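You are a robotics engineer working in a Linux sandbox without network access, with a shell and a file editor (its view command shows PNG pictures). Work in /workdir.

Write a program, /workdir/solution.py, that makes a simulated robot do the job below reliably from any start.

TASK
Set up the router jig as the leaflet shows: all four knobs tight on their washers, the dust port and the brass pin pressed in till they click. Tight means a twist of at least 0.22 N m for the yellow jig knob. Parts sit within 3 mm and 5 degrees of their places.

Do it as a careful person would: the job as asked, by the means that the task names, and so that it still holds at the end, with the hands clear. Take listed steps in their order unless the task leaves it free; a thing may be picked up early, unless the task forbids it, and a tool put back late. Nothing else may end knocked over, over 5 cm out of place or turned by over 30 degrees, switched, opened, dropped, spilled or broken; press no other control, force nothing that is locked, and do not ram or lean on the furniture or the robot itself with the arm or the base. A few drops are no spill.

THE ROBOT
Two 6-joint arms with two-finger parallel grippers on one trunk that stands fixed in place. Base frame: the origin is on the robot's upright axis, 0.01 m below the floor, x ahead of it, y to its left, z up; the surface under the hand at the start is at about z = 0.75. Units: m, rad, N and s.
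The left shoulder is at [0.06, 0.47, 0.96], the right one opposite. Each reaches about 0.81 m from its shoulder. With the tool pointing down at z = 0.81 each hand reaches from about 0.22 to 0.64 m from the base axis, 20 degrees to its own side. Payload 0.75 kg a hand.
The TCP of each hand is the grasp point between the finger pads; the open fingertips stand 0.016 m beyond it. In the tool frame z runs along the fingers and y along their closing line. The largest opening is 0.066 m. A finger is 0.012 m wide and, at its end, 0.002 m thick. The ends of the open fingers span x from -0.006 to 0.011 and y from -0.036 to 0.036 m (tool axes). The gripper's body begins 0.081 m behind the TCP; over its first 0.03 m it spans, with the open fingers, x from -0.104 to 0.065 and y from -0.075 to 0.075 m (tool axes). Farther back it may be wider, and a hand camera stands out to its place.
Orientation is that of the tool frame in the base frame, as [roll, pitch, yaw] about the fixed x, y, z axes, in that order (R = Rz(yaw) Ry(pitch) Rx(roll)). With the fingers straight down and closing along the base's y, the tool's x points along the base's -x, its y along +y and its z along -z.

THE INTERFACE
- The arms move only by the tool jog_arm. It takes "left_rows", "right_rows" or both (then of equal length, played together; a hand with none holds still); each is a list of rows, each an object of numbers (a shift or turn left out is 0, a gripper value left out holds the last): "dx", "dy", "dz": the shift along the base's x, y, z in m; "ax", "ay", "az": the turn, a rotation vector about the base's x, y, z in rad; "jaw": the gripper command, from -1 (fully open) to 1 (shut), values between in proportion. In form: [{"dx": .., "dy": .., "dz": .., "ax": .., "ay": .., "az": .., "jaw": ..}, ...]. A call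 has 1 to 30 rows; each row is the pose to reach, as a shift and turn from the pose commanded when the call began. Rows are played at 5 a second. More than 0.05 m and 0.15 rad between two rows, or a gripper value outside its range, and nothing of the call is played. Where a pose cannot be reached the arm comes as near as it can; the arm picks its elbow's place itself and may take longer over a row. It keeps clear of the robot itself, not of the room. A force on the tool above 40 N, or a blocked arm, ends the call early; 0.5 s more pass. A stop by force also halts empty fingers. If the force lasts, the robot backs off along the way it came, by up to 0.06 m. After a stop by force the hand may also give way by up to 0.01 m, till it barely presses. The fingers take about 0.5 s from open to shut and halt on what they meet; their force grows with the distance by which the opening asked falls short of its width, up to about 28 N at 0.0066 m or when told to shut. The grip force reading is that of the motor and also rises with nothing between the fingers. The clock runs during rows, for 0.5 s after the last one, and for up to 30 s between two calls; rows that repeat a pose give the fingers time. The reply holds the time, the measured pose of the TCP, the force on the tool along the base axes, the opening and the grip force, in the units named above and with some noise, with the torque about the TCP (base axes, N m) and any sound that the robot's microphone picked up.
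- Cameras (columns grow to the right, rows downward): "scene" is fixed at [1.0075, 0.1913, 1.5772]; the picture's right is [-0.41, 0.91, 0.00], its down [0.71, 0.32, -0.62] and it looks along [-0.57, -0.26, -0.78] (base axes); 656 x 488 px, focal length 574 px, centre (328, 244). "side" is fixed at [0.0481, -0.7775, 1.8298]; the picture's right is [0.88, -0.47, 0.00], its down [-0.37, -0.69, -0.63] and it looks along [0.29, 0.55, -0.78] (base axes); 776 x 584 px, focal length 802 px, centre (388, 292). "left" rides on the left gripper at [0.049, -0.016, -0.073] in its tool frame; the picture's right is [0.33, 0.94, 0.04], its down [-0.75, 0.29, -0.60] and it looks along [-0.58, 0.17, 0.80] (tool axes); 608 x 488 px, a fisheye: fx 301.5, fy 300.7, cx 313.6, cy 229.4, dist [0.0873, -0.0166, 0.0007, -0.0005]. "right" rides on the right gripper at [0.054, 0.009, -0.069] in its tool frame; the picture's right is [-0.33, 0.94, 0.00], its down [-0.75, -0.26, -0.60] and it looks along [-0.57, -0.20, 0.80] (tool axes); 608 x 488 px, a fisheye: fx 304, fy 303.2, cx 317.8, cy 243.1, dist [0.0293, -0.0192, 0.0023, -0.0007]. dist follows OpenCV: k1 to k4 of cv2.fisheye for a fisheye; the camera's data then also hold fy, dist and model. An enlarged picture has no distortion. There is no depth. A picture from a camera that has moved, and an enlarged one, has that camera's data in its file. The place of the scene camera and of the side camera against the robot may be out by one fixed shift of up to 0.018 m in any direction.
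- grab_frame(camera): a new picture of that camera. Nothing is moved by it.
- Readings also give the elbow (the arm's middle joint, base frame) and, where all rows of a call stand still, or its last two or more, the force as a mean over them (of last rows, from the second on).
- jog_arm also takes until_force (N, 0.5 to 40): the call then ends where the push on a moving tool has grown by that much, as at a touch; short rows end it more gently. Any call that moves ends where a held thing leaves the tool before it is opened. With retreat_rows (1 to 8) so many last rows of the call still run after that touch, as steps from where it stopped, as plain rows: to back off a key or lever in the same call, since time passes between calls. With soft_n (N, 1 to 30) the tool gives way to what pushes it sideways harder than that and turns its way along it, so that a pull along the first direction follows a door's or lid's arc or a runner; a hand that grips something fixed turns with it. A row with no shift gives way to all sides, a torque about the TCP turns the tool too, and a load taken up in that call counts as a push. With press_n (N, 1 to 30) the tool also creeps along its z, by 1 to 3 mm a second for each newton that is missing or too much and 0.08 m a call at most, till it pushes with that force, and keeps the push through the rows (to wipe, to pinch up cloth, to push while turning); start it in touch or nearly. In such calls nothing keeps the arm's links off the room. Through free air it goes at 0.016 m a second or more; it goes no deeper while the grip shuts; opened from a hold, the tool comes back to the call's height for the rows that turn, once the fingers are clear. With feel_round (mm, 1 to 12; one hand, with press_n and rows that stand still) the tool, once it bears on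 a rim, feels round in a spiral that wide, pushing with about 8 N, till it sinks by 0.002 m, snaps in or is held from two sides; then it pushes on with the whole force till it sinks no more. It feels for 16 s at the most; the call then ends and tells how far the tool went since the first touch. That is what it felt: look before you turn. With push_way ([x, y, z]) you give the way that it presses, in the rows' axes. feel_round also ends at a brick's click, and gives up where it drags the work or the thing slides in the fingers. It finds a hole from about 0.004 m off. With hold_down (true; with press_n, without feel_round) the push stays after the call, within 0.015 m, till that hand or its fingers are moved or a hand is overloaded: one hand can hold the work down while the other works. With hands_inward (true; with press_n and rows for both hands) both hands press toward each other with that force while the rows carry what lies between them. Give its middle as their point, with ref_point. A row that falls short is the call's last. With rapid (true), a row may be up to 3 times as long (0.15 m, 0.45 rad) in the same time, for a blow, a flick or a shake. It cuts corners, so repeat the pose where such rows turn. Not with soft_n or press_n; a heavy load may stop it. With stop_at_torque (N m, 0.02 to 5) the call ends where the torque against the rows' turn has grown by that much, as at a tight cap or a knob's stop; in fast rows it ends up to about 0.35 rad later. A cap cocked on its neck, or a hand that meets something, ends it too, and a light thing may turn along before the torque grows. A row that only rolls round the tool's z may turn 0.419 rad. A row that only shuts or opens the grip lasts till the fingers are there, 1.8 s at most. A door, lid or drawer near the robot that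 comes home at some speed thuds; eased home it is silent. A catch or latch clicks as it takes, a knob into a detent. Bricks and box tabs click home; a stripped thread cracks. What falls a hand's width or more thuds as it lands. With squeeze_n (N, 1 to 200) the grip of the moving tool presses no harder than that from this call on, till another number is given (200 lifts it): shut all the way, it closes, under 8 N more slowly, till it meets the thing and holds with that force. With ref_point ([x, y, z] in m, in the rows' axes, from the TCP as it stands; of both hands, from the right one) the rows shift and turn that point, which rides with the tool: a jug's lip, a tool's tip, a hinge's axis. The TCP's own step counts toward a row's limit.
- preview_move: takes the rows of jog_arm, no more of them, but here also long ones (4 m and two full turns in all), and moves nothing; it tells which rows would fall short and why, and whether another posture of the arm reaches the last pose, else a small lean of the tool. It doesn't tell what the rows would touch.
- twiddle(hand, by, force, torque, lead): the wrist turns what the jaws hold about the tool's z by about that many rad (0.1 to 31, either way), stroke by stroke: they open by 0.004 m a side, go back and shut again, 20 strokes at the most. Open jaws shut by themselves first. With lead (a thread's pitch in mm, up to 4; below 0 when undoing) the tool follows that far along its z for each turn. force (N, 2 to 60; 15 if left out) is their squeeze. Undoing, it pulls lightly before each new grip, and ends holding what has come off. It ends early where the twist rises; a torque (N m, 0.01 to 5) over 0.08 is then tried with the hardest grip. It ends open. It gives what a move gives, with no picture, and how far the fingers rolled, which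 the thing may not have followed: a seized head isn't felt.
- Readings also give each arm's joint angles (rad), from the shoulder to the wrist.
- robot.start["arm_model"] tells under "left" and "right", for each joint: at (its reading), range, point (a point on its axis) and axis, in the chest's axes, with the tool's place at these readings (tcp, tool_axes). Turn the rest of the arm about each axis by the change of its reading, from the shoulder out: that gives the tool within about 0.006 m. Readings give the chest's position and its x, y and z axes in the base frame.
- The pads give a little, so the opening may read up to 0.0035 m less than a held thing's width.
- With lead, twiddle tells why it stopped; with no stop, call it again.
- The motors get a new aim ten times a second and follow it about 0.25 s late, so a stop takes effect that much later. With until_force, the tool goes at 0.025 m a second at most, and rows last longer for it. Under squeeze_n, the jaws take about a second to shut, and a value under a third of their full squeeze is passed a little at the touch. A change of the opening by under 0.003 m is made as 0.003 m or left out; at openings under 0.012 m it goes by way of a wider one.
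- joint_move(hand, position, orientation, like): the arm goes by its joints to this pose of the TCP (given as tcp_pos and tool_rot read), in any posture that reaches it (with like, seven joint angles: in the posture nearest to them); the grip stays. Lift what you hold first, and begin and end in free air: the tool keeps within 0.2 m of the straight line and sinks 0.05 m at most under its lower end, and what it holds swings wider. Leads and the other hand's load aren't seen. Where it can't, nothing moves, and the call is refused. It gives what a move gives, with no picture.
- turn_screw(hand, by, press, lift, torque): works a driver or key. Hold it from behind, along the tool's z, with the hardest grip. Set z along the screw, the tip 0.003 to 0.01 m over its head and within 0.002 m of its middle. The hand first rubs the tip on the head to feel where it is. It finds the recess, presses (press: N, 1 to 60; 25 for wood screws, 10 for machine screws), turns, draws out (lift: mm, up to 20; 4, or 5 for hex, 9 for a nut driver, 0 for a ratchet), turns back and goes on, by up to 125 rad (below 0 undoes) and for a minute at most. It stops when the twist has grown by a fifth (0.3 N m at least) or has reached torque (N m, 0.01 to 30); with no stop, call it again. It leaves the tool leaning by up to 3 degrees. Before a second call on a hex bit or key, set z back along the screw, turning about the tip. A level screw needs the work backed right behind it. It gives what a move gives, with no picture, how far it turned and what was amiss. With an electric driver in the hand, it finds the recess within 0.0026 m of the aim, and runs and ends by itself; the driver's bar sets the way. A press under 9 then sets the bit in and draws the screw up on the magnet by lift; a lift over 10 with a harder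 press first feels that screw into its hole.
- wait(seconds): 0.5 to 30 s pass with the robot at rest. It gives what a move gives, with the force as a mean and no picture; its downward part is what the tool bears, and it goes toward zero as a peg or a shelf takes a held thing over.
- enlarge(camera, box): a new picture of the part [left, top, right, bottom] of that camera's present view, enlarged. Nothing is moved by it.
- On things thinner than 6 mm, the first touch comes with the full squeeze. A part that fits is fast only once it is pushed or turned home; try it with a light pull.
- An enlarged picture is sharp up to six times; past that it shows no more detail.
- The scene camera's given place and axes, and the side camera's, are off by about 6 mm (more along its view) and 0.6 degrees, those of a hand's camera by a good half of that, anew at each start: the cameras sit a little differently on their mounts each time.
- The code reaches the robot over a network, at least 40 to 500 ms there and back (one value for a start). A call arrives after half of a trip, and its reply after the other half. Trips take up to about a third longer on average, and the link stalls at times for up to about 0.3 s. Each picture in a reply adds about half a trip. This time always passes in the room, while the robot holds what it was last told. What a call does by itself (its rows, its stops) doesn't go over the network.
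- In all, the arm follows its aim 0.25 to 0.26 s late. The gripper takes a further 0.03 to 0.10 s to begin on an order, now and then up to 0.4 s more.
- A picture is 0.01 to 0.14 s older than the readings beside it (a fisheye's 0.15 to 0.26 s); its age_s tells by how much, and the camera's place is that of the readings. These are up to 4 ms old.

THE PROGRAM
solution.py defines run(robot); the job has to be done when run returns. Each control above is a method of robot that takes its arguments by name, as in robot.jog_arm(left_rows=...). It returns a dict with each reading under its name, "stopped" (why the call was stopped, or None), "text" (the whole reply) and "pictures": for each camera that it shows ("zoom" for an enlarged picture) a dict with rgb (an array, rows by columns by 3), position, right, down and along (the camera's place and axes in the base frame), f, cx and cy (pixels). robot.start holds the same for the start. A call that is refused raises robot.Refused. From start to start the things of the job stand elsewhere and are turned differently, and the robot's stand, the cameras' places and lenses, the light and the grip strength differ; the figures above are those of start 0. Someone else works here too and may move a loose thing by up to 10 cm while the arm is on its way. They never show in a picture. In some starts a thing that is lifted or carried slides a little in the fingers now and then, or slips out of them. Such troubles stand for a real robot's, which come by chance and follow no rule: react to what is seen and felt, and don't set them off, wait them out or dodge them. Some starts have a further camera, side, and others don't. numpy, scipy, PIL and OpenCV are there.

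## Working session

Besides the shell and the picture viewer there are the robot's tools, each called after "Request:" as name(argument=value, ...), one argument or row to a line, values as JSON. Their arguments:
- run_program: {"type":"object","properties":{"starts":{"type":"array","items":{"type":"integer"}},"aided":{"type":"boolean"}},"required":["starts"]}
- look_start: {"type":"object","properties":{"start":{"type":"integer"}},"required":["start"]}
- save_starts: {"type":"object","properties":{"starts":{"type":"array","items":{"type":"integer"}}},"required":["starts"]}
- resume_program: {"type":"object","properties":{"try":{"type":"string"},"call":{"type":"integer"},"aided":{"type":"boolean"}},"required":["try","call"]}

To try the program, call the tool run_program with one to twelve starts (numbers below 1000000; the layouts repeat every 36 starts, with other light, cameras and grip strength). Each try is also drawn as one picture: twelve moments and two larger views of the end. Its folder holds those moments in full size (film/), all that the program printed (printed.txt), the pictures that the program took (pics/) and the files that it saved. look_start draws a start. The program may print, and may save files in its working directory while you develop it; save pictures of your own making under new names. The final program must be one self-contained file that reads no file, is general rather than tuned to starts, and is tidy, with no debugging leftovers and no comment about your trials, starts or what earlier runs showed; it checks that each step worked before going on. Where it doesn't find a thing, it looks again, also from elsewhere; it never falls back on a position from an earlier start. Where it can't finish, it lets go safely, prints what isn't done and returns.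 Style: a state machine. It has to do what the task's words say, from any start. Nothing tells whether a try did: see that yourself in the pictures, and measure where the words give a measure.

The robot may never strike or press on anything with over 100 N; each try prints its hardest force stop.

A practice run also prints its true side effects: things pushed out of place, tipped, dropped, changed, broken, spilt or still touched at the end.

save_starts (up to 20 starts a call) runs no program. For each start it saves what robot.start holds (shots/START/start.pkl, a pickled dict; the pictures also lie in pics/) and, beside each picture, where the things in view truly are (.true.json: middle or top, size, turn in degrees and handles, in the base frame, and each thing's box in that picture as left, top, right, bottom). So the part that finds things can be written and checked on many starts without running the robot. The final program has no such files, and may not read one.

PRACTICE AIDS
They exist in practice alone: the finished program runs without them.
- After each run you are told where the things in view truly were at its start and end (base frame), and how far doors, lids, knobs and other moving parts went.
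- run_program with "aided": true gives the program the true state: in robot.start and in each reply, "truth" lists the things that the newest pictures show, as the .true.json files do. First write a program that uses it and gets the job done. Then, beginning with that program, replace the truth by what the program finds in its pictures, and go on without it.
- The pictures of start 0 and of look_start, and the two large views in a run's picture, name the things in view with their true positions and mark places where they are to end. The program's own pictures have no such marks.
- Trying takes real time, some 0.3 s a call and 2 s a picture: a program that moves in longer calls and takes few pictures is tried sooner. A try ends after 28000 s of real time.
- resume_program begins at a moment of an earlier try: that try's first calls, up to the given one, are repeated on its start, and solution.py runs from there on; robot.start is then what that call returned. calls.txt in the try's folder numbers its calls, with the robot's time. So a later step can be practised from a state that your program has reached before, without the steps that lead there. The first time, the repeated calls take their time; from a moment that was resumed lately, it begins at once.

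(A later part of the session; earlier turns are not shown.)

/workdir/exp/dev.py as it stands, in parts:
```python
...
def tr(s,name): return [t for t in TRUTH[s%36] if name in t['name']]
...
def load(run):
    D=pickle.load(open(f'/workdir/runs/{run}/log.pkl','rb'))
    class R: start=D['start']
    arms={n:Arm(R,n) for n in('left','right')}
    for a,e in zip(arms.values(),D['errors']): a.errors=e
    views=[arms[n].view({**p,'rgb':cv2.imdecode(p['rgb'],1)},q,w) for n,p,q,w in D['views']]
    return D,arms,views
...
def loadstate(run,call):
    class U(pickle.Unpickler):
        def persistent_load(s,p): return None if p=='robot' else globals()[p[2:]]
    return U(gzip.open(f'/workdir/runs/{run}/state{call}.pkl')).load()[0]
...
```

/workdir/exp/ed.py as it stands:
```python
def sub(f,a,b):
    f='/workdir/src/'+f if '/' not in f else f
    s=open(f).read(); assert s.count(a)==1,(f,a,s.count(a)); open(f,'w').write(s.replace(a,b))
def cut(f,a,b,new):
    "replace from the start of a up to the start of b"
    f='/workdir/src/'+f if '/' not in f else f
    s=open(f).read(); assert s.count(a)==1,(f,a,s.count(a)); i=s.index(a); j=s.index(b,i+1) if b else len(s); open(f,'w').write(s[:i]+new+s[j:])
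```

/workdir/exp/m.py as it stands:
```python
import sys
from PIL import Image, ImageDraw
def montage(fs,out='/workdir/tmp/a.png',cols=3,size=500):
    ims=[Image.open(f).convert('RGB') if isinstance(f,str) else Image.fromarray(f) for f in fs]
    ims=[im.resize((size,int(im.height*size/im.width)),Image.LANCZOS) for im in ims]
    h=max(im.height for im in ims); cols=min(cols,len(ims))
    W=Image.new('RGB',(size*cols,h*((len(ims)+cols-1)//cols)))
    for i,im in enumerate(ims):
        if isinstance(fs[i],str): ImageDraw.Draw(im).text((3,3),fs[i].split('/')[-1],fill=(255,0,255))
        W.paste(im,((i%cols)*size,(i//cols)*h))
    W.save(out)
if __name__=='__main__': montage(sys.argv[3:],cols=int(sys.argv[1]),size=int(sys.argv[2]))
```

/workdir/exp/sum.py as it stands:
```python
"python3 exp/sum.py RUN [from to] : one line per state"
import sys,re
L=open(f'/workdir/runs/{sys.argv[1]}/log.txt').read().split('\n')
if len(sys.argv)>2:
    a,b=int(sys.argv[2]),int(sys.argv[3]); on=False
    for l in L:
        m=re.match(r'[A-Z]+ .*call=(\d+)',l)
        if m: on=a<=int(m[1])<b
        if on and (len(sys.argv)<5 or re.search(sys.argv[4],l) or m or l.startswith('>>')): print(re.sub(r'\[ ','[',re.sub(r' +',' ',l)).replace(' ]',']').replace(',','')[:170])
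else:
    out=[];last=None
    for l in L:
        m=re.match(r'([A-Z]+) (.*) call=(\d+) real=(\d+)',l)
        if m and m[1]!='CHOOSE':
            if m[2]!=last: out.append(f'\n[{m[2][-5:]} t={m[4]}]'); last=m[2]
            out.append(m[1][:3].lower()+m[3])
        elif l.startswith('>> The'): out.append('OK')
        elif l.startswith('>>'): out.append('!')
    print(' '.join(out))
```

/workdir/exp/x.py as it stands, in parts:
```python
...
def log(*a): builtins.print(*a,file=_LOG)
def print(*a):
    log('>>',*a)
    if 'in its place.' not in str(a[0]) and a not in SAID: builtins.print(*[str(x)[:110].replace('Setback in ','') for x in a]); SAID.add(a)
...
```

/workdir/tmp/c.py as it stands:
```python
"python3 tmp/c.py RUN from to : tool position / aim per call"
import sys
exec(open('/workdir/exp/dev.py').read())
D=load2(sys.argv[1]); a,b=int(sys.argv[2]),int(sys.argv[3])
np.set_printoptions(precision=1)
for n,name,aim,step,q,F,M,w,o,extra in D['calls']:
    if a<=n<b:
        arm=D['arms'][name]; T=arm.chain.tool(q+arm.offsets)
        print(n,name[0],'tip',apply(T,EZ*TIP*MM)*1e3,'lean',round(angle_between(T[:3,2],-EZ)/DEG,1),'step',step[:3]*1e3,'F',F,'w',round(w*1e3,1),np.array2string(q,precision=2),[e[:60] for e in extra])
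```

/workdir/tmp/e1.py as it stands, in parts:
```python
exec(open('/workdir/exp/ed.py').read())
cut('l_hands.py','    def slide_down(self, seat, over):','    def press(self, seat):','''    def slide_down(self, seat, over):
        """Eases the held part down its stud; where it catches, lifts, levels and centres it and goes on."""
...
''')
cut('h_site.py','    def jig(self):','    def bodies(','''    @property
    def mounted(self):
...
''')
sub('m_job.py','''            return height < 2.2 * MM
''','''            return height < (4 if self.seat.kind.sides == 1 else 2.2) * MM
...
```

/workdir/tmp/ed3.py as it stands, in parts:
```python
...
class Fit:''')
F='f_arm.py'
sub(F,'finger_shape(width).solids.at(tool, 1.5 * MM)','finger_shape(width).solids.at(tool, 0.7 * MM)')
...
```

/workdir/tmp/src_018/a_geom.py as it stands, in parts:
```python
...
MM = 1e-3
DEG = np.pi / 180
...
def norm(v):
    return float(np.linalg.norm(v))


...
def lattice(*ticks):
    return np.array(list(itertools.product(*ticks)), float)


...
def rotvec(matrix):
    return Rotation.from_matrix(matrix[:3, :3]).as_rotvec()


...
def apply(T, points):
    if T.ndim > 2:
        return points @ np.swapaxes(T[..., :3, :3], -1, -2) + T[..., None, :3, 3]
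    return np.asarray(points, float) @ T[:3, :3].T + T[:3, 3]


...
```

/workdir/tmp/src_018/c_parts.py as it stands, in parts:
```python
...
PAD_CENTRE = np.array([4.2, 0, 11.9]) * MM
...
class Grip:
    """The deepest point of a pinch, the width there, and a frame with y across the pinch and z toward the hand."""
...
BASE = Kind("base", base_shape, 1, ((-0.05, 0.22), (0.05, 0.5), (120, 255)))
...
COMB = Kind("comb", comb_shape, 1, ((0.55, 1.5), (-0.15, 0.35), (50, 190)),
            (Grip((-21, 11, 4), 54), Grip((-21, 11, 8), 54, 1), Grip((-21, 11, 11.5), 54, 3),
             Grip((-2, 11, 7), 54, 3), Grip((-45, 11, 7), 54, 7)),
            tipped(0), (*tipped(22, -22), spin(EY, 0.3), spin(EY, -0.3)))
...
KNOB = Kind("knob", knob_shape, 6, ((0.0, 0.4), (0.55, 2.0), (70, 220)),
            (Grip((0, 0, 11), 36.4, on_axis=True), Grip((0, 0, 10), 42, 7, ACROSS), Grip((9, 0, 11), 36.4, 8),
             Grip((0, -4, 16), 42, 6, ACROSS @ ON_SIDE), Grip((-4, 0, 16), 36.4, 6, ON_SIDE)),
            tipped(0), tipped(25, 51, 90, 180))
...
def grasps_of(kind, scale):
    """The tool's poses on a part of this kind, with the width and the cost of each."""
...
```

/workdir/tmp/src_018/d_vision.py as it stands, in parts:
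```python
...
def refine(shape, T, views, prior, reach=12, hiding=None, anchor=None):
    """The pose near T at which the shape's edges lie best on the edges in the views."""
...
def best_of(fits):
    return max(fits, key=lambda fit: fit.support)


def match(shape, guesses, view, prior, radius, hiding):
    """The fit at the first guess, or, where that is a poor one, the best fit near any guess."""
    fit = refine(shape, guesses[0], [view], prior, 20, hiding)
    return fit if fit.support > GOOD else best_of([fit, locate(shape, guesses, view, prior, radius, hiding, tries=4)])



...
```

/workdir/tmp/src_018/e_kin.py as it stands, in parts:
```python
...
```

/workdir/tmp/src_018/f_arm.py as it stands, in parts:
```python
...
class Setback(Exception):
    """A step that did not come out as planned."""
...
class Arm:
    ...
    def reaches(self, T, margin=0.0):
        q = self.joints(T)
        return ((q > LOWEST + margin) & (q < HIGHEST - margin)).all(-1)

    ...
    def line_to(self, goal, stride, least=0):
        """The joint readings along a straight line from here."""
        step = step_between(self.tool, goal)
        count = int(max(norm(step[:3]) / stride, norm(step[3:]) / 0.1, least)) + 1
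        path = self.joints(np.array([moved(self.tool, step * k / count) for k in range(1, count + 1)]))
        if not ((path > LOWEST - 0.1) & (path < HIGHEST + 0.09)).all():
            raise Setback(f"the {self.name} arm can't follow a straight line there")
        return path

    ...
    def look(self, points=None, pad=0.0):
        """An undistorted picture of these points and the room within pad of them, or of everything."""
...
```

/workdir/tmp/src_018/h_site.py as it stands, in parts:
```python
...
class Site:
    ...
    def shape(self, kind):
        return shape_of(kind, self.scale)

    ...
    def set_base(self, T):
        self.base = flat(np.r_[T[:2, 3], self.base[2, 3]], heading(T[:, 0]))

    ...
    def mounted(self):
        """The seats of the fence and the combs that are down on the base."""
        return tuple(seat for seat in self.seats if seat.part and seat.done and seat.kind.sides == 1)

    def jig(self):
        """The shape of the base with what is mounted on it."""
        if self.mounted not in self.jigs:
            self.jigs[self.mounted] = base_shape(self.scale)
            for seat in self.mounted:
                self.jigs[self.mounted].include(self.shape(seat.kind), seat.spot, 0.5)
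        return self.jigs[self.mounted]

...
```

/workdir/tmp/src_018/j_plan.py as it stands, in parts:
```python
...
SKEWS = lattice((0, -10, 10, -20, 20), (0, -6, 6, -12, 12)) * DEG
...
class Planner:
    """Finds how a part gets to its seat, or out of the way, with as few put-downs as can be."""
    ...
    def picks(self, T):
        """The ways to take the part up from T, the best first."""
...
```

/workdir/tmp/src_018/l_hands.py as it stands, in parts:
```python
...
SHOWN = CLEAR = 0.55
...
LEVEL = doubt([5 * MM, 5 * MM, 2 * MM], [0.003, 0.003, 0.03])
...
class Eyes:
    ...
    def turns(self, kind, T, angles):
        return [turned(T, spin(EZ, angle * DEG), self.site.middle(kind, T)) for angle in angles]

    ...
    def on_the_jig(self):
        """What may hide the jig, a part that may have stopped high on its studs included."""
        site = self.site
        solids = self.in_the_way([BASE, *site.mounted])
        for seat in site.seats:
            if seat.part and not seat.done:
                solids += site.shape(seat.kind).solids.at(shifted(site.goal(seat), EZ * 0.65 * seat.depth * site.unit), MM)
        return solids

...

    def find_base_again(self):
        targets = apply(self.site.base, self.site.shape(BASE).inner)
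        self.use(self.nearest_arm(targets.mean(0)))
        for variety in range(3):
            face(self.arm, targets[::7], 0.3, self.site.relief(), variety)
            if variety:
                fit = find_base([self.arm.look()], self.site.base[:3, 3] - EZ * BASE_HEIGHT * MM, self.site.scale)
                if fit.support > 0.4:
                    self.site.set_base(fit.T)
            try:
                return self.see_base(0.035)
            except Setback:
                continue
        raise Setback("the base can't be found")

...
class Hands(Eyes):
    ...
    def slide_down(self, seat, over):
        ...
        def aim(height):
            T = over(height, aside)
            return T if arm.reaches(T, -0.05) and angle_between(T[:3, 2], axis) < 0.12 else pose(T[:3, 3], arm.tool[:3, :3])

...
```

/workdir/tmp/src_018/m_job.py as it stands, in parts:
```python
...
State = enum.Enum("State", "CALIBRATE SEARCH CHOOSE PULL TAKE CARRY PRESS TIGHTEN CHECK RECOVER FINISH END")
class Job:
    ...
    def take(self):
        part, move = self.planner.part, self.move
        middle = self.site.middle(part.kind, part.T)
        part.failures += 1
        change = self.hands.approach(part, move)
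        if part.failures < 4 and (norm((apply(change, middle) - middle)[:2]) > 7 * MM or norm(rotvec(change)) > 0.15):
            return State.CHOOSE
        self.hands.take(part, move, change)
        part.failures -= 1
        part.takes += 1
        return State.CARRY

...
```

```bash
cd /workdir && cat > tmp/e2.py <<'EOF'
exec(open('/workdir/exp/ed.py').read())
sub('h_site.py','''        """The seats of the fence and the combs that are down on the base."""
        return tuple(seat for seat in self.seats if seat.part and seat.done and seat.kind.sides == 1)''','''        """The seats whose parts are down on the base, but for the knobs, which may be turned any way."""
        return tuple(seat for seat in self.seats if seat.part and seat.done and seat.kind is not KNOB)''')
cut('l_hands.py','''        site = self.site
        view = self.arm.look(apply(site.base, site.shape(BASE).points), radius)''','    def find_base_again','''        site, hiding = self.site, self.on_the_jig()
        view = self.arm.look(apply(site.base, site.shape(BASE).points), radius)
        guesses = self.turns(BASE, site.base, np.array([0, -1, 1, -2, 2, -3, 3]) * radius * 150)
        fit = match(site.jig(), guesses, view, LEVEL, radius, hiding)
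        fit = best_of([refine(site.jig(), fit.T, [view], LEVEL, reach, hiding) for reach in (7, 32)])
        if fit.support < SHOWN or fit.points < 25:
            raise Setback("the base is not where it was")
        self.base = fit.T
        site.set_base(fit.T)

''')
EOF
python3 tmp/e2.py; cat src/e_kin.py; cat > tmp/t.py <<'EOF'
exec(open('/workdir/exp/dev.py').read())
np.set_printoptions(precision=3)
for r in sorted(glob.glob('/workdir/runs/01[78]_*')):
    C=pickle.load(open(r+'/log.pkl','rb'))['calls']; q=np.array([c[4] for c in C]); k=q[:,1].argmax()
    if q[k,1]>1.15: print(r[-11:],C[k][0],q[k,1:3],q[:,2].min(), C[k][5])
C=pickle.load(open('/workdir/runs/018_start22/log.pkl','rb'))['calls']
for c,d in zip(C,C[1:]):
    if 272<c[0]<280 or 295<c[0]<304: print(c[0],'q',c[4][1:3],'aim',None if d[2] is None else d[2][1:3],c[5])
EOF
python3 tmp/t.py
```

```text
# ---------------------------------------------------------------- arm kinematics

UPPER, CRANK, FOREARM, WRIST = 0.3, 0.05955, 0.3, 0.1997
LOWEST = np.array([-2.0, -1.6, 0.36, -2.6, 0.25, -2.9])
HIGHEST = np.array([2.0, 1.2, 2.9, 2.6, 2.08, 2.9])
STIFFNESS = np.array([120.0, 207, 230, 70, 65, 20])
ENCODER = 2 * np.pi / 4096
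DOWN = np.diag([-1.0, 1.0, -1.0])


class Chain:
    """Kinematics of one arm, for single poses or stacks of them; the left arm mirrors the right one."""

    def __init__(self, shoulder):
        self.shoulder = np.array(shoulder, float)
        self.side = 1.0 if shoulder[1] < 0 else -1.0

    def frames(self, q):
        """The joints' points and axes, and the pose of the tool."""
        s, q = self.side, np.moveaxis(q, -1, 0)
        turn = spin(EZ, s * q[0])
        elbow = self.shoulder + turn @ spin(EY, q[1]) @ np.array([CRANK, 0, UPPER])
        fore = turn @ spin(EY, q[1] + q[2] - np.pi / 2) @ spin(EX, s * q[3])
        wrist = elbow + fore[..., 0] * FOREARM
        hand = fore @ spin(EY, q[4]) @ spin(EX, s * q[5])
        points = [self.shoulder, self.shoulder, elbow, wrist, wrist, wrist]
        axes = [s * EZ, turn[..., 1], turn[..., 1], s * fore[..., 0], fore[..., 1], s * hand[..., 0]]
        return points, axes, pose(wrist + hand[..., 0] * WRIST, hand @ spin(EY, np.pi / 2))

    def tool(self, q):
        return self.frames(q)[2]

    def jacobian(self, q, point):
        points, axes, _ = self.frames(q)
        return np.r_[np.cross(axes, point - np.array(points)).T, np.transpose(axes)]

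    def joints(self, T):
        """The joint angles for a tool pose, with the elbow up; NaN where it is out of reach."""
        s, link, crank = self.side, np.hypot(UPPER, CRANK), np.arctan2(CRANK, UPPER)
        x, y, z = np.moveaxis(T[..., :3, 3] - T[..., :3, 2] * WRIST - self.shoulder, -1, 0)
        bend = (x * x + y * y + z * z - link ** 2 - FOREARM ** 2) / (2 * link * FOREARM)
        bend = np.arccos(np.where(np.abs(bend) <= 1, bend, np.nan))
        yaw = np.arctan2(y, x)
        pitch = np.arctan2(np.hypot(x, y), z) - np.arctan2(FOREARM * np.sin(bend), link + FOREARM * np.cos(bend))
        M = spin(EY, np.pi / 2 - pitch - bend) @ spin(EZ, -yaw) @ T[..., :3, :3] @ spin(EY, -np.pi / 2)
        roll, twist = np.arctan2(M[..., 1, 0], -M[..., 2, 0]), np.arctan2(M[..., 0, 1], M[..., 0, 2])
        nod = np.arccos(np.clip(M[..., 0, 0], -1, 1))
        return np.stack([s * yaw, pitch - crank, bend + crank, s * roll, nod, s * twist], -1)
/017_start0 639 [1.173 0.702] 0.393 [-12.2, -9.3, 2.6]
017_start13 325 [1.157 0.731] 0.414 [-10.4, 9.8, 7.3]
/017_start2 518 [1.18  0.639] 0.454 [-4.9, 2.2, 2.9]
017_start21 534 [1.206 0.614] 0.421 [-15.2, 11.4, 4.5]
017_start26 530 [1.18  0.665] 0.513 [9.2, -1.6, 7.7]
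/017_start7 448 [1.187 0.677] 0.454 [-17.4, 10.6, 6.7]
018_start10 844 [1.161 0.688] 0.428 [-9.2, 15.5, 2.6]
018_start13 651 [1.218 0.387] 0.368 [-8.5, -13.7, 1.5]
018_start15 616 [1.201 0.672] 0.469 [-15.4, -11.4, 4.3]
018_start16 627 [1.19  0.586] 0.457 [-2.9, -7.2, 5.5]
018_start22 776 [1.187 0.609] 0.435 [5.1, -7.7, 3.5]
018_start25 1217 [1.23  0.515] 0.424 [1.8, -1.8, 1.9]
018_start27 534 [1.171 0.656] 0.435 [2.7, -3.0, 3.2]
273 q [1.103 0.693] aim [1.097 0.681] [-1.7, 1.2, 2.7]
276 q [1.182 0.49 ] aim [1.222 0.468] [-31.0, 18.2, 6.6]
277 q [1.18  0.476] aim [1.227 0.46 ] [-33.7, 18.4, 7.3]
278 q [1.182 0.501] aim None [-33.9, 17.6, 6.5]
279 q [1.18  0.499] aim None [10.0, -6.9, -0.3]
297 q [1.045 0.883] aim [0.994 0.879] [16.5, -7.5, -4.1]
298 q [1.059 0.887] aim [1.06  0.867] [-12.9, 6.8, 5.0]
299 q [1.066 0.88 ] aim [1.068 0.859] [-13.9, 7.3, 5.7]
300 q [1.066 0.878] aim [1.068 0.859] [-14.2, 7.5, 4.9]
301 q [1.07  0.869] aim [1.068 0.859] [-11.3, 5.4, 2.5]
302 q [1.072 0.873] aim [1.068 0.881] [7.8, -3.7, 8.0]
303 q [1.068 0.881] aim [1.068 0.881] [11.5, -6.7, 9.4]
```

```bash
cd /workdir && cat > tmp/t.py <<'EOF'
exec(open('/workdir/exp/dev.py').read())
np.set_printoptions(precision=3)
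for r in sorted(glob.glob('/workdir/runs/01[78]_*')):
    D=pickle.load(open(r+'/log.pkl','rb')); C=D['calls']; last=-99
    for c,d in zip(C,C[1:]):
        if c[1]==d[1] and d[2] is not None and d[2][1]>1.17 and (c[0]>last+12 or d[2][1]>1.2):
            last=c[0]; print(r[-11:],c[0],c[1],'q',c[4][:3],'aim',d[2][1:3],'off',D['errors'][c[1]=='right'][1].round(3),D['start']['arm_model'][c[1]]['range'][1])
EOF
python3 tmp/t.py | head -40
```

```text
017_start21 534 left q [0.653 1.206 0.614] aim [1.188 0.619] off 0.002 [-1.81514, 1.22173]
/017_start7 447 left q [0.545 1.183 0.686] aim [1.184 0.67 ] off 0.001 [-1.81514, 1.22173]
018_start13 644 right q [0.981 1.194 0.429] aim [1.177 0.431] off -0.006 [-1.81514, 1.22173]
018_start15 615 right q [0.641 1.197 0.677] aim [1.195 0.658] off -0.001 [-1.81514, 1.22173]
018_start16 609 right q [1.002 1.183 0.541] aim [1.175 0.542] off 0.001 [-1.81514, 1.22173]
018_start16 626 right q [1.005 1.182 0.586] aim [1.174 0.575] off 0.001 [-1.81514, 1.22173]
018_start22 276 left q [0.49  1.182 0.49 ] aim [1.222 0.468] off 0.004 [-1.81514, 1.22173]
018_start22 277 left q [0.496 1.18  0.476] aim [1.227 0.46 ] off 0.004 [-1.81514, 1.22173]
018_start22 773 left q [1.012 1.166 0.607] aim [1.171 0.593] off 0.004 [-1.81514, 1.22173]
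018_start25 1213 left q [0.658 1.199 0.529] aim [1.195 0.508] off 0.005 [-1.81514, 1.22173]
018_start25 1214 left q [0.658 1.215 0.506] aim [1.202 0.5  ] off 0.005 [-1.81514, 1.22173]
018_start25 1215 left q [0.658 1.229 0.513] aim [1.215 0.521] off 0.005 [-1.81514, 1.22173]
018_start25 1216 left q [0.658 1.229 0.525] aim [1.215 0.526] off 0.005 [-1.81514, 1.22173]
018_start25 1217 left q [0.658 1.23  0.515] aim [1.215 0.507] off 0.005 [-1.81514, 1.22173]
018_start25 1218 left q [0.658 1.23  0.513] aim [1.215 0.507] off 0.005 [-1.81514, 1.22173]
```

```bash
cd /workdir && python3 exp/sum.py 018_start27 194 240 | grep -v cand;  python3 exp/sum.py 018_start27 364 447 | grep -v cand; python3 tmp/c.py 018_start27 383 388; grep -B12 "can't follow" runs/017_start26/log.txt | cut -c1-150
```

```text
CHOOSE call=194 real=477 cpu=78
 mover from [596.1 -56.3 101.7] [((-52 -38) [546.0 -63.0 89.0])] []
PULL brass pin call=194 real=479 cpu=80
 #21 jig sup=0.91/0.90 n=226 d=[-1.4 0.1 -0.4] [-0. 2. -0.]
 trim [1.5 -2.4 3.7] [3. 13. -16.] call 205
 jog206 q6=1.75 w=7.6 g=28.0 F [-5.8 -6.1 14.3] M [-1.07 0.89 -0.24] []
 jog209 q6=1.53 w=0.0 g=22.5 F [-0.3 0.1 -0.2] M [-0.07 -0.05 0.03] ['stopped in row 2 (right hand): the held thing left the tool; the commanded pose is now the measured 
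>> Setback in PULL: the right arm's move ended early: stopped in row 2 (right hand): the held thing left the tool; the commanded pose is now the measured one
RECOVER brass pin call=209 real=509 cpu=80
 #22 jig sup=0.93/0.87 n=338 d=[-12.7 -4.9 -0.6] [-1. 0. -43.]
CHOOSE brass pin call=215 real=518 cpu=80
 plan brass pin seat left 9.4 at [384.6 156.3 752.9] lean 21 open 25
TAKE brass pin call=215 real=519 cpu=82
 #23 brass pin sup=0.67/0.62 n=252 d=[-1.8 1.9 -1.3] [-6. -2. -6.]
 trim [0.1 0.5 -0.3] [4. -4. -0.] call 226
 jog227 q6=0.17 w=12.2 g=27.8 F [7.4 -4.8 8.1] M [0.25 0.12 -0.09] []
 jog228 q6=0.17 w=0.0 g=20.4 F [0.9 -1.3 -0.3] M [0.05 0.03 -0.02] ['stopped in row 6 (left hand): the held thing left the tool; the commanded pose is now the measured on
>> Setback in TAKE: the left arm's move ended early: stopped in row 6 (left hand): the held thing left the tool; the commanded pose is now the measured one
RECOVER brass pin call=228 real=542 cpu=83
 #24 jig sup=0.92/0.87 n=315 d=[0.6 -0.5 0.1] [-1. -0. -1.]
SEARCH brass pin call=238 real=559 cpu=83
 #25 id brass pin sup=0.72 tint=0.81 at=[391. 167.6 738.6] tilt=93 h=-6.8
 -> 0.49
 -> 0
 #26 id brass pin sup=0.86 tint=0.85 at=[387.5 169. 753.] tilt=89 h=0.1
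 -> 0.66
CHOOSE fence call=364 real=807 cpu=94
 plan dust port seat left 5.2 at [419.8 70.9 761.8] lean 41 open 37
TAKE dust port call=364 real=807 cpu=94
 #50 dust port sup=0.86/0.85 n=303 d=[0.5 -4.6 -2.4] [-15. 16. 27.]
 trim [-0.9 -0.4 0.1] [-0. 3. -1.] call 379
 jog380 q6=0.76 w=24.8 g=28.0 F [6.5 -4.8 -0.3] M [-0.08 0.21 -0.11] []
 #51 dust port sup=0.86/0.80 n=248 d=[-0.3 0.2 0.3] [1. 4. -7.]
CARRY dust port call=382 real=834 cpu=94
 dest True [525.2 -70.7 809.2] lean 55 cam -0.8
 #52 dust port sup=0.31/0.21 n=295 d=[3.7 1.7 2.9] [-49. -139. 3.]
 #53 jig sup=0.83/0.69 n=572 d=[1.7 1.6 -0.7] [2. -1. 4.]
>> Setback in CARRY: the left arm can't follow a straight line there
RECOVER dust port call=387 real=852 cpu=96
 #54 dust port sup=0.79/0.68 n=273 d=[-0.1 0. -0.] [0. 0. -0.]
 dest False [346.1 234.3 760.5] lean 51 cam 0.8
 #55 jig sup=0.87/0.82 n=367 d=[-0.6 -1.8 -0.1] [-1. -2. -4.]
SEARCH dust port call=406 real=895 cpu=97
 #56 id dust port sup=0.78 tint=0.64 at=[343.5 240.7 759.7] tilt=93 h=-2.1
 -> 0.57
CHOOSE dust port call=413 real=911 cpu=99
 plan dust port seat left 1.9 at [343.8 240.9 761.7] lean 48 open 37
TAKE dust port call=413 real=912 cpu=100
 #57 dust port sup=0.87/0.85 n=328 d=[-0.4 -1. -2.1] [-24. -1. 7.]
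 trim [1.5 0.8 -0.4] [7. -2. 2.] call 424
 jog425 q6=0.31 w=23.8 g=27.7 F [4.7 0.3 0.6] M [-0.27 -0.01 -0.11] []
 #58 dust port sup=0.79/0.69 n=281 d=[-0.7 -0.1 -0.] [2. 7. -22.]
CARRY dust port call=427 real=933 cpu=100
 dest True [526.4 -70.9 809.2] lean 45 cam -0.7
 #59 dust port sup=0.79/0.66 n=277 d=[0.1 -0.1 -0.1] [1. 1. 0.]
 #60 jig sup=0.82/0.73 n=497 d=[0.5 0.5 0.1] [1. -3. 5.]
 #61 dust port sup=0.83/0.73 n=160 d=[0.4 -0.3 -0.1] [-0. -1. 1.]
 offset [-0.6 -0.8 21.3] tilt 9 F [1.2 0.2 2.7]
 trim [-0.4 0. -0.1] [-7. 2. 1.] call 442
 #62 dust port sup=0.76/0.54 n=127 d=[-0.2 -0. 0.] [-7. 2. -1.]
 offset [-1. -0.6 6.9] tilt 10 F [-7.9 8.9 6.0]
383 l tip [498.4  49.8 881.7] lean 15.1 step [ 48.4 -35.3  89.6] F [-9.1, 8.6, -0.7] w 25.2 [0.76 0.79 0.91 0.05 1.16 1.07] []
384 l tip [528.8 -72.5 858.1] lean 55.3 step [  12.2 -118.5  -35. ] F [1.5, -3.8, 2.6] w 25.2 [ 1.01  0.98  0.91 -0.97  0.61  1.34] []
    trim [ 0.3 -0.7  0.6] [-11.   2.   2.] call 531
    jog532  q6=1.84 w=55.6 g=32.8 F [-8.2, 5.3, 1.7] M [-0.1, -0.09, 0.08] []
   #73 comb sup=0.30/0.20 n=461 d=[-3.6 -1.  -0.1] [-1.  0.  1.]
CARRY comb call=534 real=1045 cpu=102
    dest True [ 354.5 -123.1  782.9] lean 37 cam 0.6
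   #74 comb sup=0.84/0.78 n=582 d=[ 0.  -0.  -0.1] [-1. -0.  1.]
   #75 jig sup=0.90/0.81 n=374 d=[-0.5 -0.6  0. ] [1. 0. 3.]
   #76 comb sup=0.85/0.80 n=367 d=[-0.   0.  -0.1] [ 1. -0.  1.]
    offset [-1.6 -1.4 48.6] tilt 10 F [-4.6, 10.8, 1.1]
    trim [-1.9  1.4 -4.4] [ 7.  1. -4.] call 548
   #77 comb sup=0.33/0.19 n=320 d=[-2.1 -0.2  2.5] [-156.  -28.  -33.]
    offset [ 3.5  1.5 41.8] tilt 518 F [-1.6, 3.5, 3.8]
>> Setback in CARRY: the left arm can't follow a straight line there
```

```bash
cd /workdir && cat > tmp/e3.py <<'EOF'
exec(open('/workdir/exp/ed.py').read())
sub('f_arm.py','''        if not ((path > LOWEST - 0.1) & (path < HIGHEST + 0.09)).all():''','''        if not ((path > LOWEST - RESERVE) & (path < HIGHEST + RESERVE)).all():''')
sub('e_kin.py','''STIFFNESS =''','''RESERVE = np.array([0.09, 0.03, 0.1, 0.09, 0.09, 0.09])
STIFFNESS =''')
sub('l_hands.py','arm.reaches(T, -0.05)','arm.reaches(T, -RESERVE / 2)')
sub('m_job.py','''        if part.failures < 4 and (norm((apply(change, middle) - middle)[:2]) > 7 * MM or norm(rotvec(change)) > 0.15):
            return State.CHOOSE''','''        as_planned = norm((apply(change, middle) - middle)[:2]) < 7 * MM and norm(rotvec(change)) < 0.15
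        if part.failures < 4 and not (as_planned and move.arm.reaches(change @ move.T @ move.grasp, -RESERVE / 2)):
            return State.CHOOSE''')
EOF
python3 tmp/e3.py; cat tmp/t4.py; cat exp/mock.py; exp/mk.sh 1 8 30; python3 tmp/t4.py 8; python3 tmp/t4.py 30; ls shots/8/pics shots/30/pics
```

```text
exec(open('/workdir/exp/dev.py').read())
def cal(): pass
for s in sys.argv[1:]:
    J=loadstate('mock',s); site=J.site; print('==',s,J.seat.kind.name,J.seat.spot,'base',place_of(site.base)*[1e3,1e3,1/DEG],'over',overreach(site,J.arms,place_of(site.base),J.seat))
    if site.lost: site.loose.append(site.lost)
    if J.hands.part:
        P=J.planner; a=J.hands.arm; g=J.hands.grasp
        print(' held; cost',J.move.cost,'goal',why(a,P.goals[0]@g,a.width,P.relief,P.goals[1]),'rests',why(a,P.rests[0]@g,a.width,P.relief))
        continue
    for p in site.loose:
        if p.kind is J.seat.kind:
            P=Planner(site,J.arms,p,J.seat); poses=alike(settled(p.kind,p.T),p.kind.sides); a=min(J.arms,key=lambda a:norm(a.chain.shoulder-p.T[:3,3]))
            print(' pick',p.T[:2,3],why(a,np.array([P.skewed(poses,*k)[0] for k in SKEWS]),P.widths[0],P.relief))
    for a in J.arms: print(' goal',why(a,P.goals[0][:,None]@P.grasps,P.widths[0],P.relief,P.goals[1]),'rests ok',np.isfinite(P.table(a,P.rests[0]).min(1)).sum(),len(P.rests[0]))
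    print(' both',np.all([np.isfinite(P.table(a,P.rests[0]).min(1)) for a in J.arms],0).sum())
"kinematic mock: planning dead ends and crashes, no pictures"
exec(open('/workdir/exp/dev.py').read())
import os
os.makedirs('/tmp/mock',exist_ok=True); os.chdir('/tmp/mock')
class Rob:
    start=pickle.load(open('/workdir/shots/0/start.pkl','rb'))
    class Refused(Exception): pass
def m_follow(self,path,opening=None):
    path=np.array(path); assert not np.isnan(path).any()
    self.reading=path[-1]; self.aim=path[-1]
    if opening is not None: self.opening=self.width=opening
def m_grip(self,o):
    self.opening=o; self.width=o if o>0 else (J.move.width if CUR[0]=='take' else .007 if CUR[0]=='pull' else .025 if CUR[0]=='press' else .034)
def m_roll(self,a,pace,**o):
    self.reading=self.reading+np.eye(6)[5]*a*self.chain.side; ROLL[0]+=a>0
    return not(o and ROLL[0]%6==0)
Arm.follow=m_follow; Arm.grip=m_grip; Arm.roll=m_roll; Arm.relax=Arm.anchor=lambda s:None; Hands.tighten=lambda s:True
Arm.haul=lambda s,tools:m_follow(s,s.joints(tools))
Eyes.see=lambda s,part:part.T
Eyes.see_held=lambda s,view=None:None
def sb(s,radius=0): s.base=s.site.base
Eyes.see_base=sb
Eyes.gauge=lambda s,seat:s.offset(seat,s.held_pose)
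Arm.push=lambda s,*a:setattr(s,"clicks",s.clicks+1)
Hands.inspect=lambda s,seat:(sb(s),shifted(s.site.goal(seat),EZ*.006*(bool(seat.kind.crown) and not seat.fast)))[1]
Eyes.scan=Eyes.confirm=lambda s,k,spot,v:[]
CUR=['']; ROLL=[0]; N={}
for st in State:
    if st is State.END: continue
    def wrap_(name,old):
        def new(self): CUR[0]=name; N[name]=N.get(name,0)+1; return old(self)
        setattr(Job,name,new)
    wrap_(st.name.lower(),getattr(Job,st.name.lower()))
OUT=[]
import builtins
def print(*a):
    if 'Setback' in a[0] and not OUT: os.makedirs('/workdir/runs/mock',exist_ok=True); savestate(J,f'/workdir/runs/mock/state{s}.pkl'); plan_img(J.site)
    if 'in its place.' not in a[0]: OUT.append(a[0][:90].replace('Setback in ','').replace('there is no way to bring the','NOWAY'))
def m_search(self):
    p,self.site.lost=self.site.lost,None; self.searches+=1
    if p and not OUT:
        p.T=lying(self.site.shape(p.kind),p.kind.lies[0] if p.kind.sides>1 else spin(EZ,heading(p.T[:,0])),np.r_[self.site.middle(p.kind,p.T)[:2],self.site.board[2,3]]); self.site.loose.append(p)
    return State.CHOOSE
Job.search=m_search
def plan_img(site):
    R=site.relief().layers[0]; h=np.clip((R-site.table)/.08,0,1)**.6
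    img=cv2.applyColorMap((h*255).astype(np.uint8),cv2.COLORMAP_VIRIDIS)
    for a in J.arms:
        for r in (.6,.75): cv2.circle(img,tuple(int(v) for v in ((a.chain.shoulder[:2]-Relief.CORNER)/Relief.CELL)[::-1]),int(r/Relief.CELL),(200,200,200),1)
    for p in site.loose:
        if p.kind is J.seat.kind: cv2.circle(img,tuple(int(v) for v in ((p.T[:2,3]-Relief.CORNER)/Relief.CELL)[::-1]),3,(0,0,255),-1)
    img=img[100:450,130:770][::-1,::-1].copy(); cv2.imwrite(f'/workdir/tmp/plan{s}.png',img)
seed=int(sys.argv[1])
for s in (map(int,sys.argv[2:]) if len(sys.argv)>2 else range(36)):
    rng=np.random.default_rng(seed*100+s); J=Job(Rob); N.clear(); OUT.clear(); t=time.time()
    for a in J.arms: a.errors[:6]=rng.normal(0,[.012,.012,.02,.04,.04,.04])
    site=truth_site(s,(seed%2,0))
    for p in site.loose:
        p.T=site.grounded(p.kind,p.T,p.T[:3,3]+EZ,[p])[0]; site.tread(p.kind,p.T)
    def cal(self=J):
        for a in J.arms: park(a,J.relief)
        J.site=site; J.hands=Hands(J.arms,site); J.hands.arm=J.arms[0]; return State.CHOOSE
    J.calibrate=cal
    J.run(); builtins.print(s,f"takes={N.get('take')} pulls={N.get('pull')} {time.time()-t:.0f}s",OUT[:3],OUT[-1] if len(OUT)>3 else '',flush=True)
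8 takes=5 pulls=3 10s ['CHOOSE: NOWAY comb to its place', 'Not done: comb, washer, washer, washer, washer, knob, knob, k
30 takes=13 pulls=3 25s ['CHOOSE: NOWAY knob to its place', 'Not done: knob'] 
== 8 comb (-52, -38, 0) base [ 432.53  197.39 -100.6 ] over 0.0
 pick [0.65 0.07] ('left', [5250, 5250, 4200, 30, 0], [])
 goal ('left', [210, 210, 210, 210, 210], [[10.0, 29.0, 35.0], [10.0, 31.0, 34.0]]) rests ok 189 500
 goal ('right', [210, 210, 210, 0, 0], []) rests ok 343 500
 both 84
== 30 knob (-52, -38, 27) base [406.04 -40.34 -77.06] over 0.0
 pick [ 0.27 -0.02] ('right', [31500, 4970, 1980, 1962, 1915], [[14.0, 31.0, 18.0], [13.0, 32.0, 14.0]])
 goal ('left', [5040, 3408, 3408, 2466, 2164], [[19.0, 43.0, 69.0], [19.0, 42.0, 76.0]]) rests ok 104 215
 goal ('right', [5040, 3408, 3408, 2446, 2233], [[19.0, 43.0, 69.0], [19.0, 42.0, 76.0]]) rests ok 117 215
 both 13
shots/30/pics:
000_left.json
000_left.png
000_left.true.json
000_right.json
000_right.png
000_right.true.json
000_scene.json
000_scene.png
000_scene.true.json
000_side.json
000_side.png
000_side.true.json

shots/8/pics:
000_left.json
000_left.png
000_left.true.json
000_right.json
000_right.png
000_right.true.json
000_scene.json
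000_scene.png
000_scene.true.json
000_side.json
000_side.png
000_side.true.json
```

```bash
cd /workdir && python3 exp/m.py 3 600 shots/8/pics/000_scene.png shots/8/pics/000_side.png tmp/plan8.png shots/30/pics/000_scene.png shots/30/pics/000_right.png tmp/plan30.png; python3 - <<'EOF'
exec(open('/workdir/exp/dev.py').read())
for t in tr(8,'comb')+tr(8,'board')+tr(30,'knob')+tr(30,'board'): print({k:t[k] for k in t if k in('centre','yaw','tilt','size')})
EOF
grep "id knob" runs/017_start30/log.txt | head -20
```

```text
{'centre': [0.661, 0.091, 0.751], 'size': [0.081, 0.051, 0.017], 'yaw': -92.0, 'tilt': 11}
{'centre': [0.46, 0.499, 0.746], 'size': [0.081, 0.051, 0.017], 'yaw': 25.0, 'tilt': 0}
{'centre': [0.484, 0.043, 0.748], 'size': [0.794, 0.312, 0.021], 'yaw': -90.0, 'tilt': 0}
{'centre': [0.476, -0.293, 0.757], 'size': [0.041, 0.035, 0.022], 'yaw': 42.0, 'tilt': 0}
{'centre': [0.333, -0.265, 0.757], 'size': [0.041, 0.035, 0.022], 'yaw': -70.0, 'tilt': 0}
{'centre': [0.436, -0.366, 0.757], 'size': [0.041, 0.035, 0.022], 'yaw': 15.0, 'tilt': 0}
{'centre': [0.258, -0.02, 0.754], 'size': [0.041, 0.035, 0.022], 'yaw': -108.0, 'tilt': 90}
{'centre': [0.446, -0.04, 0.747], 'size': [0.811, 0.319, 0.021], 'yaw': -95.0, 'tilt': 0}
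   #1 id knob sup=0.78 tint=1.00 at=[ 441.9 -371.3  746.1] tilt=2 h=-0.2
   #3 id knob sup=0.71 tint=0.72 at=[ 483.3 -299.2  743.9] tilt=2 h=-2.5
   #8 id knob sup=0.71 tint=0.89 at=[ 339.8 -270.4  744.7] tilt=0 h=-1.3
   #13 id knob sup=0.80 tint=0.91 at=[278.4 -27.3 755. ] tilt=89 h=0.8
   #178 id knob sup=0.74 tint=1.00 at=[ 486.  -244.2  744.5] tilt=2 h=-1.8
   #208 id knob sup=0.67 tint=0.81 at=[277.7 -26.7 754.2] tilt=90 h=-0.2
   #209 id knob sup=0.70 tint=0.97 at=[278.5 -27.5 753.3] tilt=90 h=-1.1
   #210 id knob sup=0.70 tint=0.95 at=[278.3 -27.6 753.8] tilt=90 h=-0.6
   #211 id knob sup=0.69 tint=0.97 at=[277.8 -27.1 753.7] tilt=90 h=-0.6
   #212 id knob sup=0.71 tint=0.96 at=[277.8 -27.1 753.6] tilt=90 h=-0.7
   #213 id knob sup=0.77 tint=0.97 at=[277.7 -26.9 754.3] tilt=89 h=0.1
   #214 id knob sup=0.77 tint=0.97 at=[277.6 -26.8 754.2] tilt=89 h=0.0
   #215 id knob sup=0.81 tint=0.92 at=[279.1 -22.4 756.1] tilt=90 h=1.6
   #217 id knob sup=0.65 tint=0.80 at=[278.1 -27.4 754. ] tilt=90 h=-0.2
   #219 id knob sup=0.68 tint=0.86 at=[277.2 -27.4 755.7] tilt=90 h=1.2
   #221 id knob sup=0.68 tint=0.83 at=[277.4 -26.5 755.2] tilt=90 h=1.1
   #222 id knob sup=0.68 tint=0.98 at=[277.3 -27.  754.2] tilt=90 h=-0.1
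   #223 id knob sup=0.70 tint=0.98 at=[277.4 -27.1 753.8] tilt=90 h=-0.6
   #224 id knob sup=0.70 tint=0.96 at=[278.2 -27.  756.2] tilt=90 h=1.8
   #225 id knob sup=0.71 tint=0.96 at=[278.8 -27.4 753.8] tilt=90 h=-0.6
```

View /workdir/tmp/a.png

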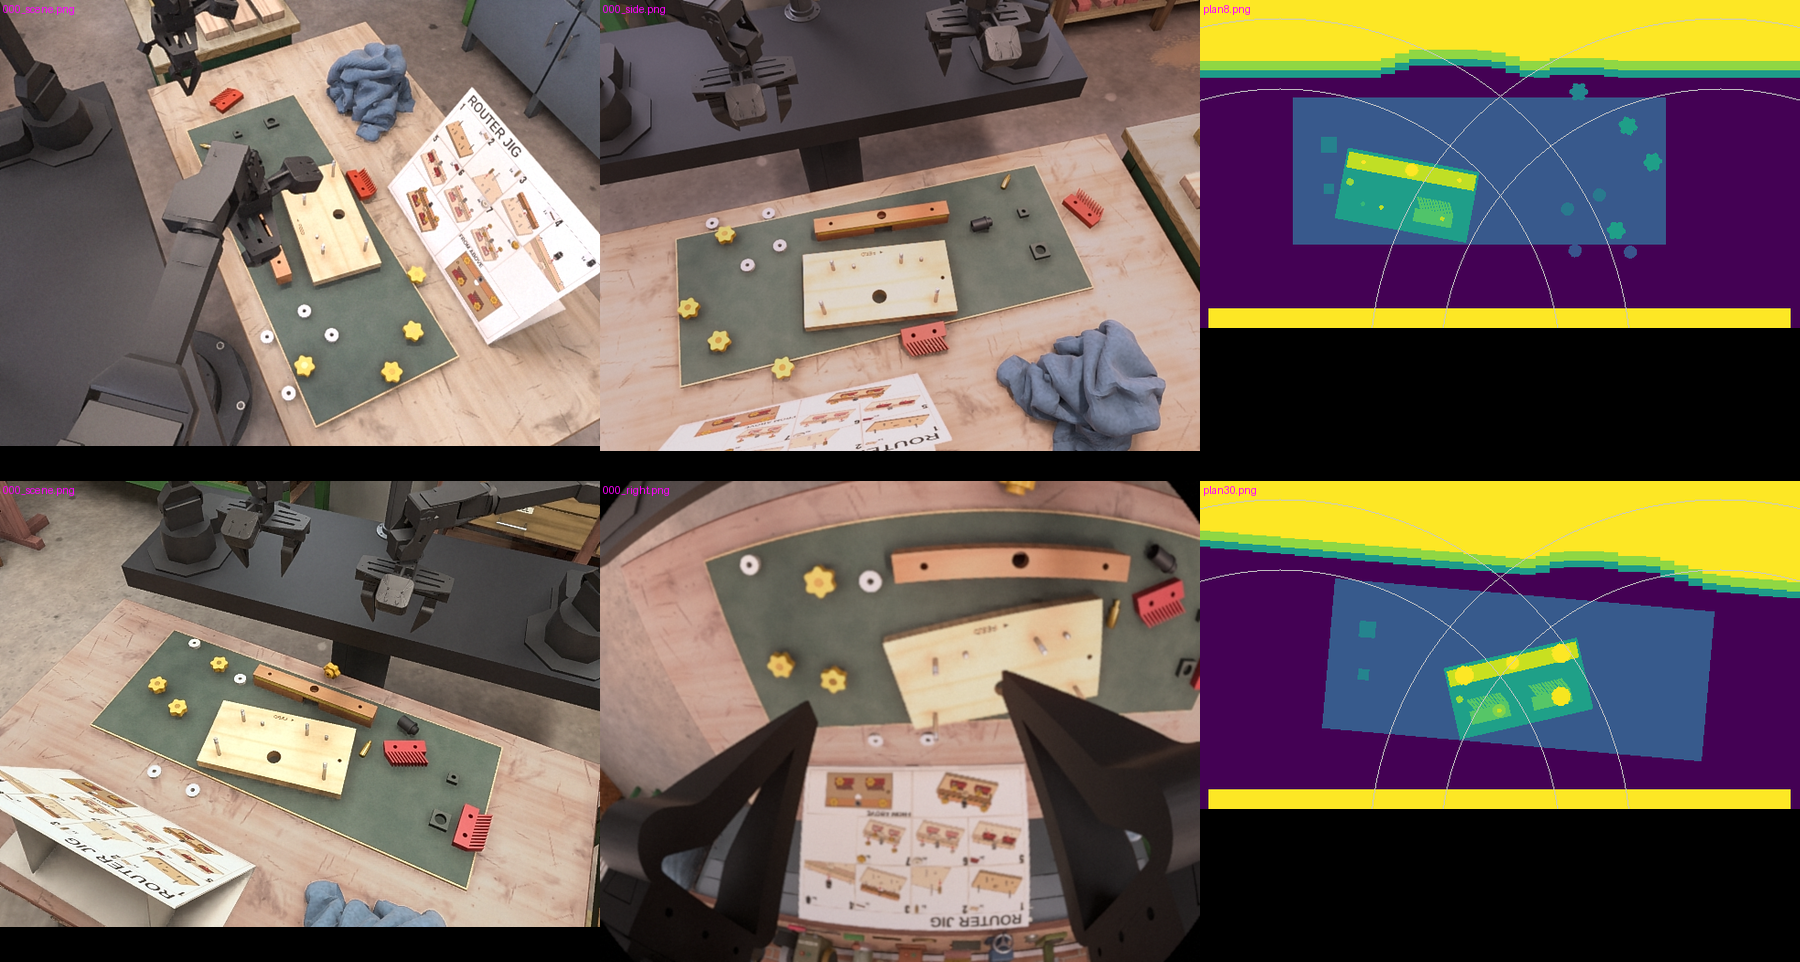

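```bash
cd /workdir && sed -n '/^def comb_shape/,/^def /p' src/c_parts.py; cat > tmp/t5.py <<'EOF'
exec(open('/workdir/exp/dev.py').read())
J=loadstate('mock',8); site=J.site; p=site.lost; site.loose.append(p); print(p.T.round(3))
old=COMB.grips
for extra in ((),(Grip((8,11,6),54,10),Grip((-50,11,6),54,10)),(Grip((12,11,5),54,10),Grip((-56,11,5),54,10))):
  for yaws,rolls in (((0,-10,10,-20,20),(0,-6,6,-12,12)),((0,-10,10,-20,20,-27,27),(0,-6,6,-12,12)),((0,-10,10,-20,20,-27,27),(0,-6,6,-12,12,-17,17))):
    object.__setattr__(COMB,'grips',old+extra); grasps_of.cache_clear(); SKEWS=lattice(yaws,rolls)*DEG
    out=[]
    for dz in (-.01,0,.01):
        a=J.arms[0]; a.chain.shoulder[2]+=dz
        P=Planner(site,J.arms,p,J.seat); m=P.picks(p.T); out.append((len(m),round(m[0].cost,1),(apply(m[0].grasp,PAD_CENTRE)/site.unit).round().tolist()) if m else None); a.chain.shoulder[2]-=dz
    print([g.point for g in extra],len(yaws),len(rolls),out)
EOF
python3 tmp/t5.py
```

```text
def comb_shape(scale):
    shape = Shape(scale).block(rectangle(-64, 22, -16, 12), 0, COMB_HEIGHT)
    for x, (z, facing) in itertools.product((0, -DOWEL_SPACING), ((COMB_HEIGHT, EZ), (0, -EZ))):
        shape.line(ring(circle(4.5, (x, 0)), z), facing, 2)
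    for k, x in enumerate(np.arange(22, -50, -7)):
        tooth = np.array([(x - 4, 12), (x, 12), (x - 13, 38), (x - 16, 38)])
        shape.block(tooth, 0, COMB_HEIGHT, 0.7 if k in (0, 10) else 0.12)
    return shape


def washer_shape(scale):Traceback (most recent call last):
  File "/workdir/tmp/t5.py", line 2, in <module>
    J=loadstate('mock',8); site=J.site; p=site.lost; site.loose.append(p); print(p.T.round(3))
  File "<string>", line 77, in loadstate
AttributeError: Can't get attribute 'cal' on <module '__main__' from '/workdir/tmp/t5.py'>
```

```bash
cd /workdir && echo "def cal(): pass" >> exp/dev.py && python3 tmp/t5.py
```

```text
[[-0.03  0.98  0.19  0.65]
 [-1.   -0.04  0.    0.07]
 [ 0.01 -0.19  0.98  0.74]
 [ 0.    0.    0.    1.  ]]
[] 5 5 [None, None, None]
[] 7 5 [(3, np.float64(30.6), [-21.0, 11.0, 19.0]), (1, np.float64(42.6), [-45.0, 11.0, 15.0]), None]
[] 7 7 [(9, np.float64(27.1), [-21.0, 11.0, 16.0]), (4, np.float64(31.3), [-21.0, 11.0, 16.0]), None]
[(8, 11, 6), (-50, 11, 6)] 5 5 [None, None, None]
[(8, 11, 6), (-50, 11, 6)] 7 5 [(4, np.float64(30.6), [-21.0, 11.0, 19.0]), (2, np.float64(42.6), [-45.0, 11.0, 15.0]), None]
[(8, 11, 6), (-50, 11, 6)] 7 7 [(10, np.float64(27.1), [-21.0, 11.0, 16.0]), (5, np.float64(31.3), [-21.0, 11.0, 16.0]), None]
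[(12, 11, 5), (-56, 11, 5)] 5 5 [None, None, None]
[(12, 11, 5), (-56, 11, 5)] 7 5 [(5, np.float64(30.6), [-21.0, 11.0, 19.0]), (2, np.float64(42.6), [-45.0, 11.0, 15.0]), None]
[(12, 11, 5), (-56, 11, 5)] 7 7 [(11, np.float64(27.1), [-21.0, 11.0, 16.0]), (5, np.float64(31.3), [-21.0, 11.0, 16.0]), None]
```

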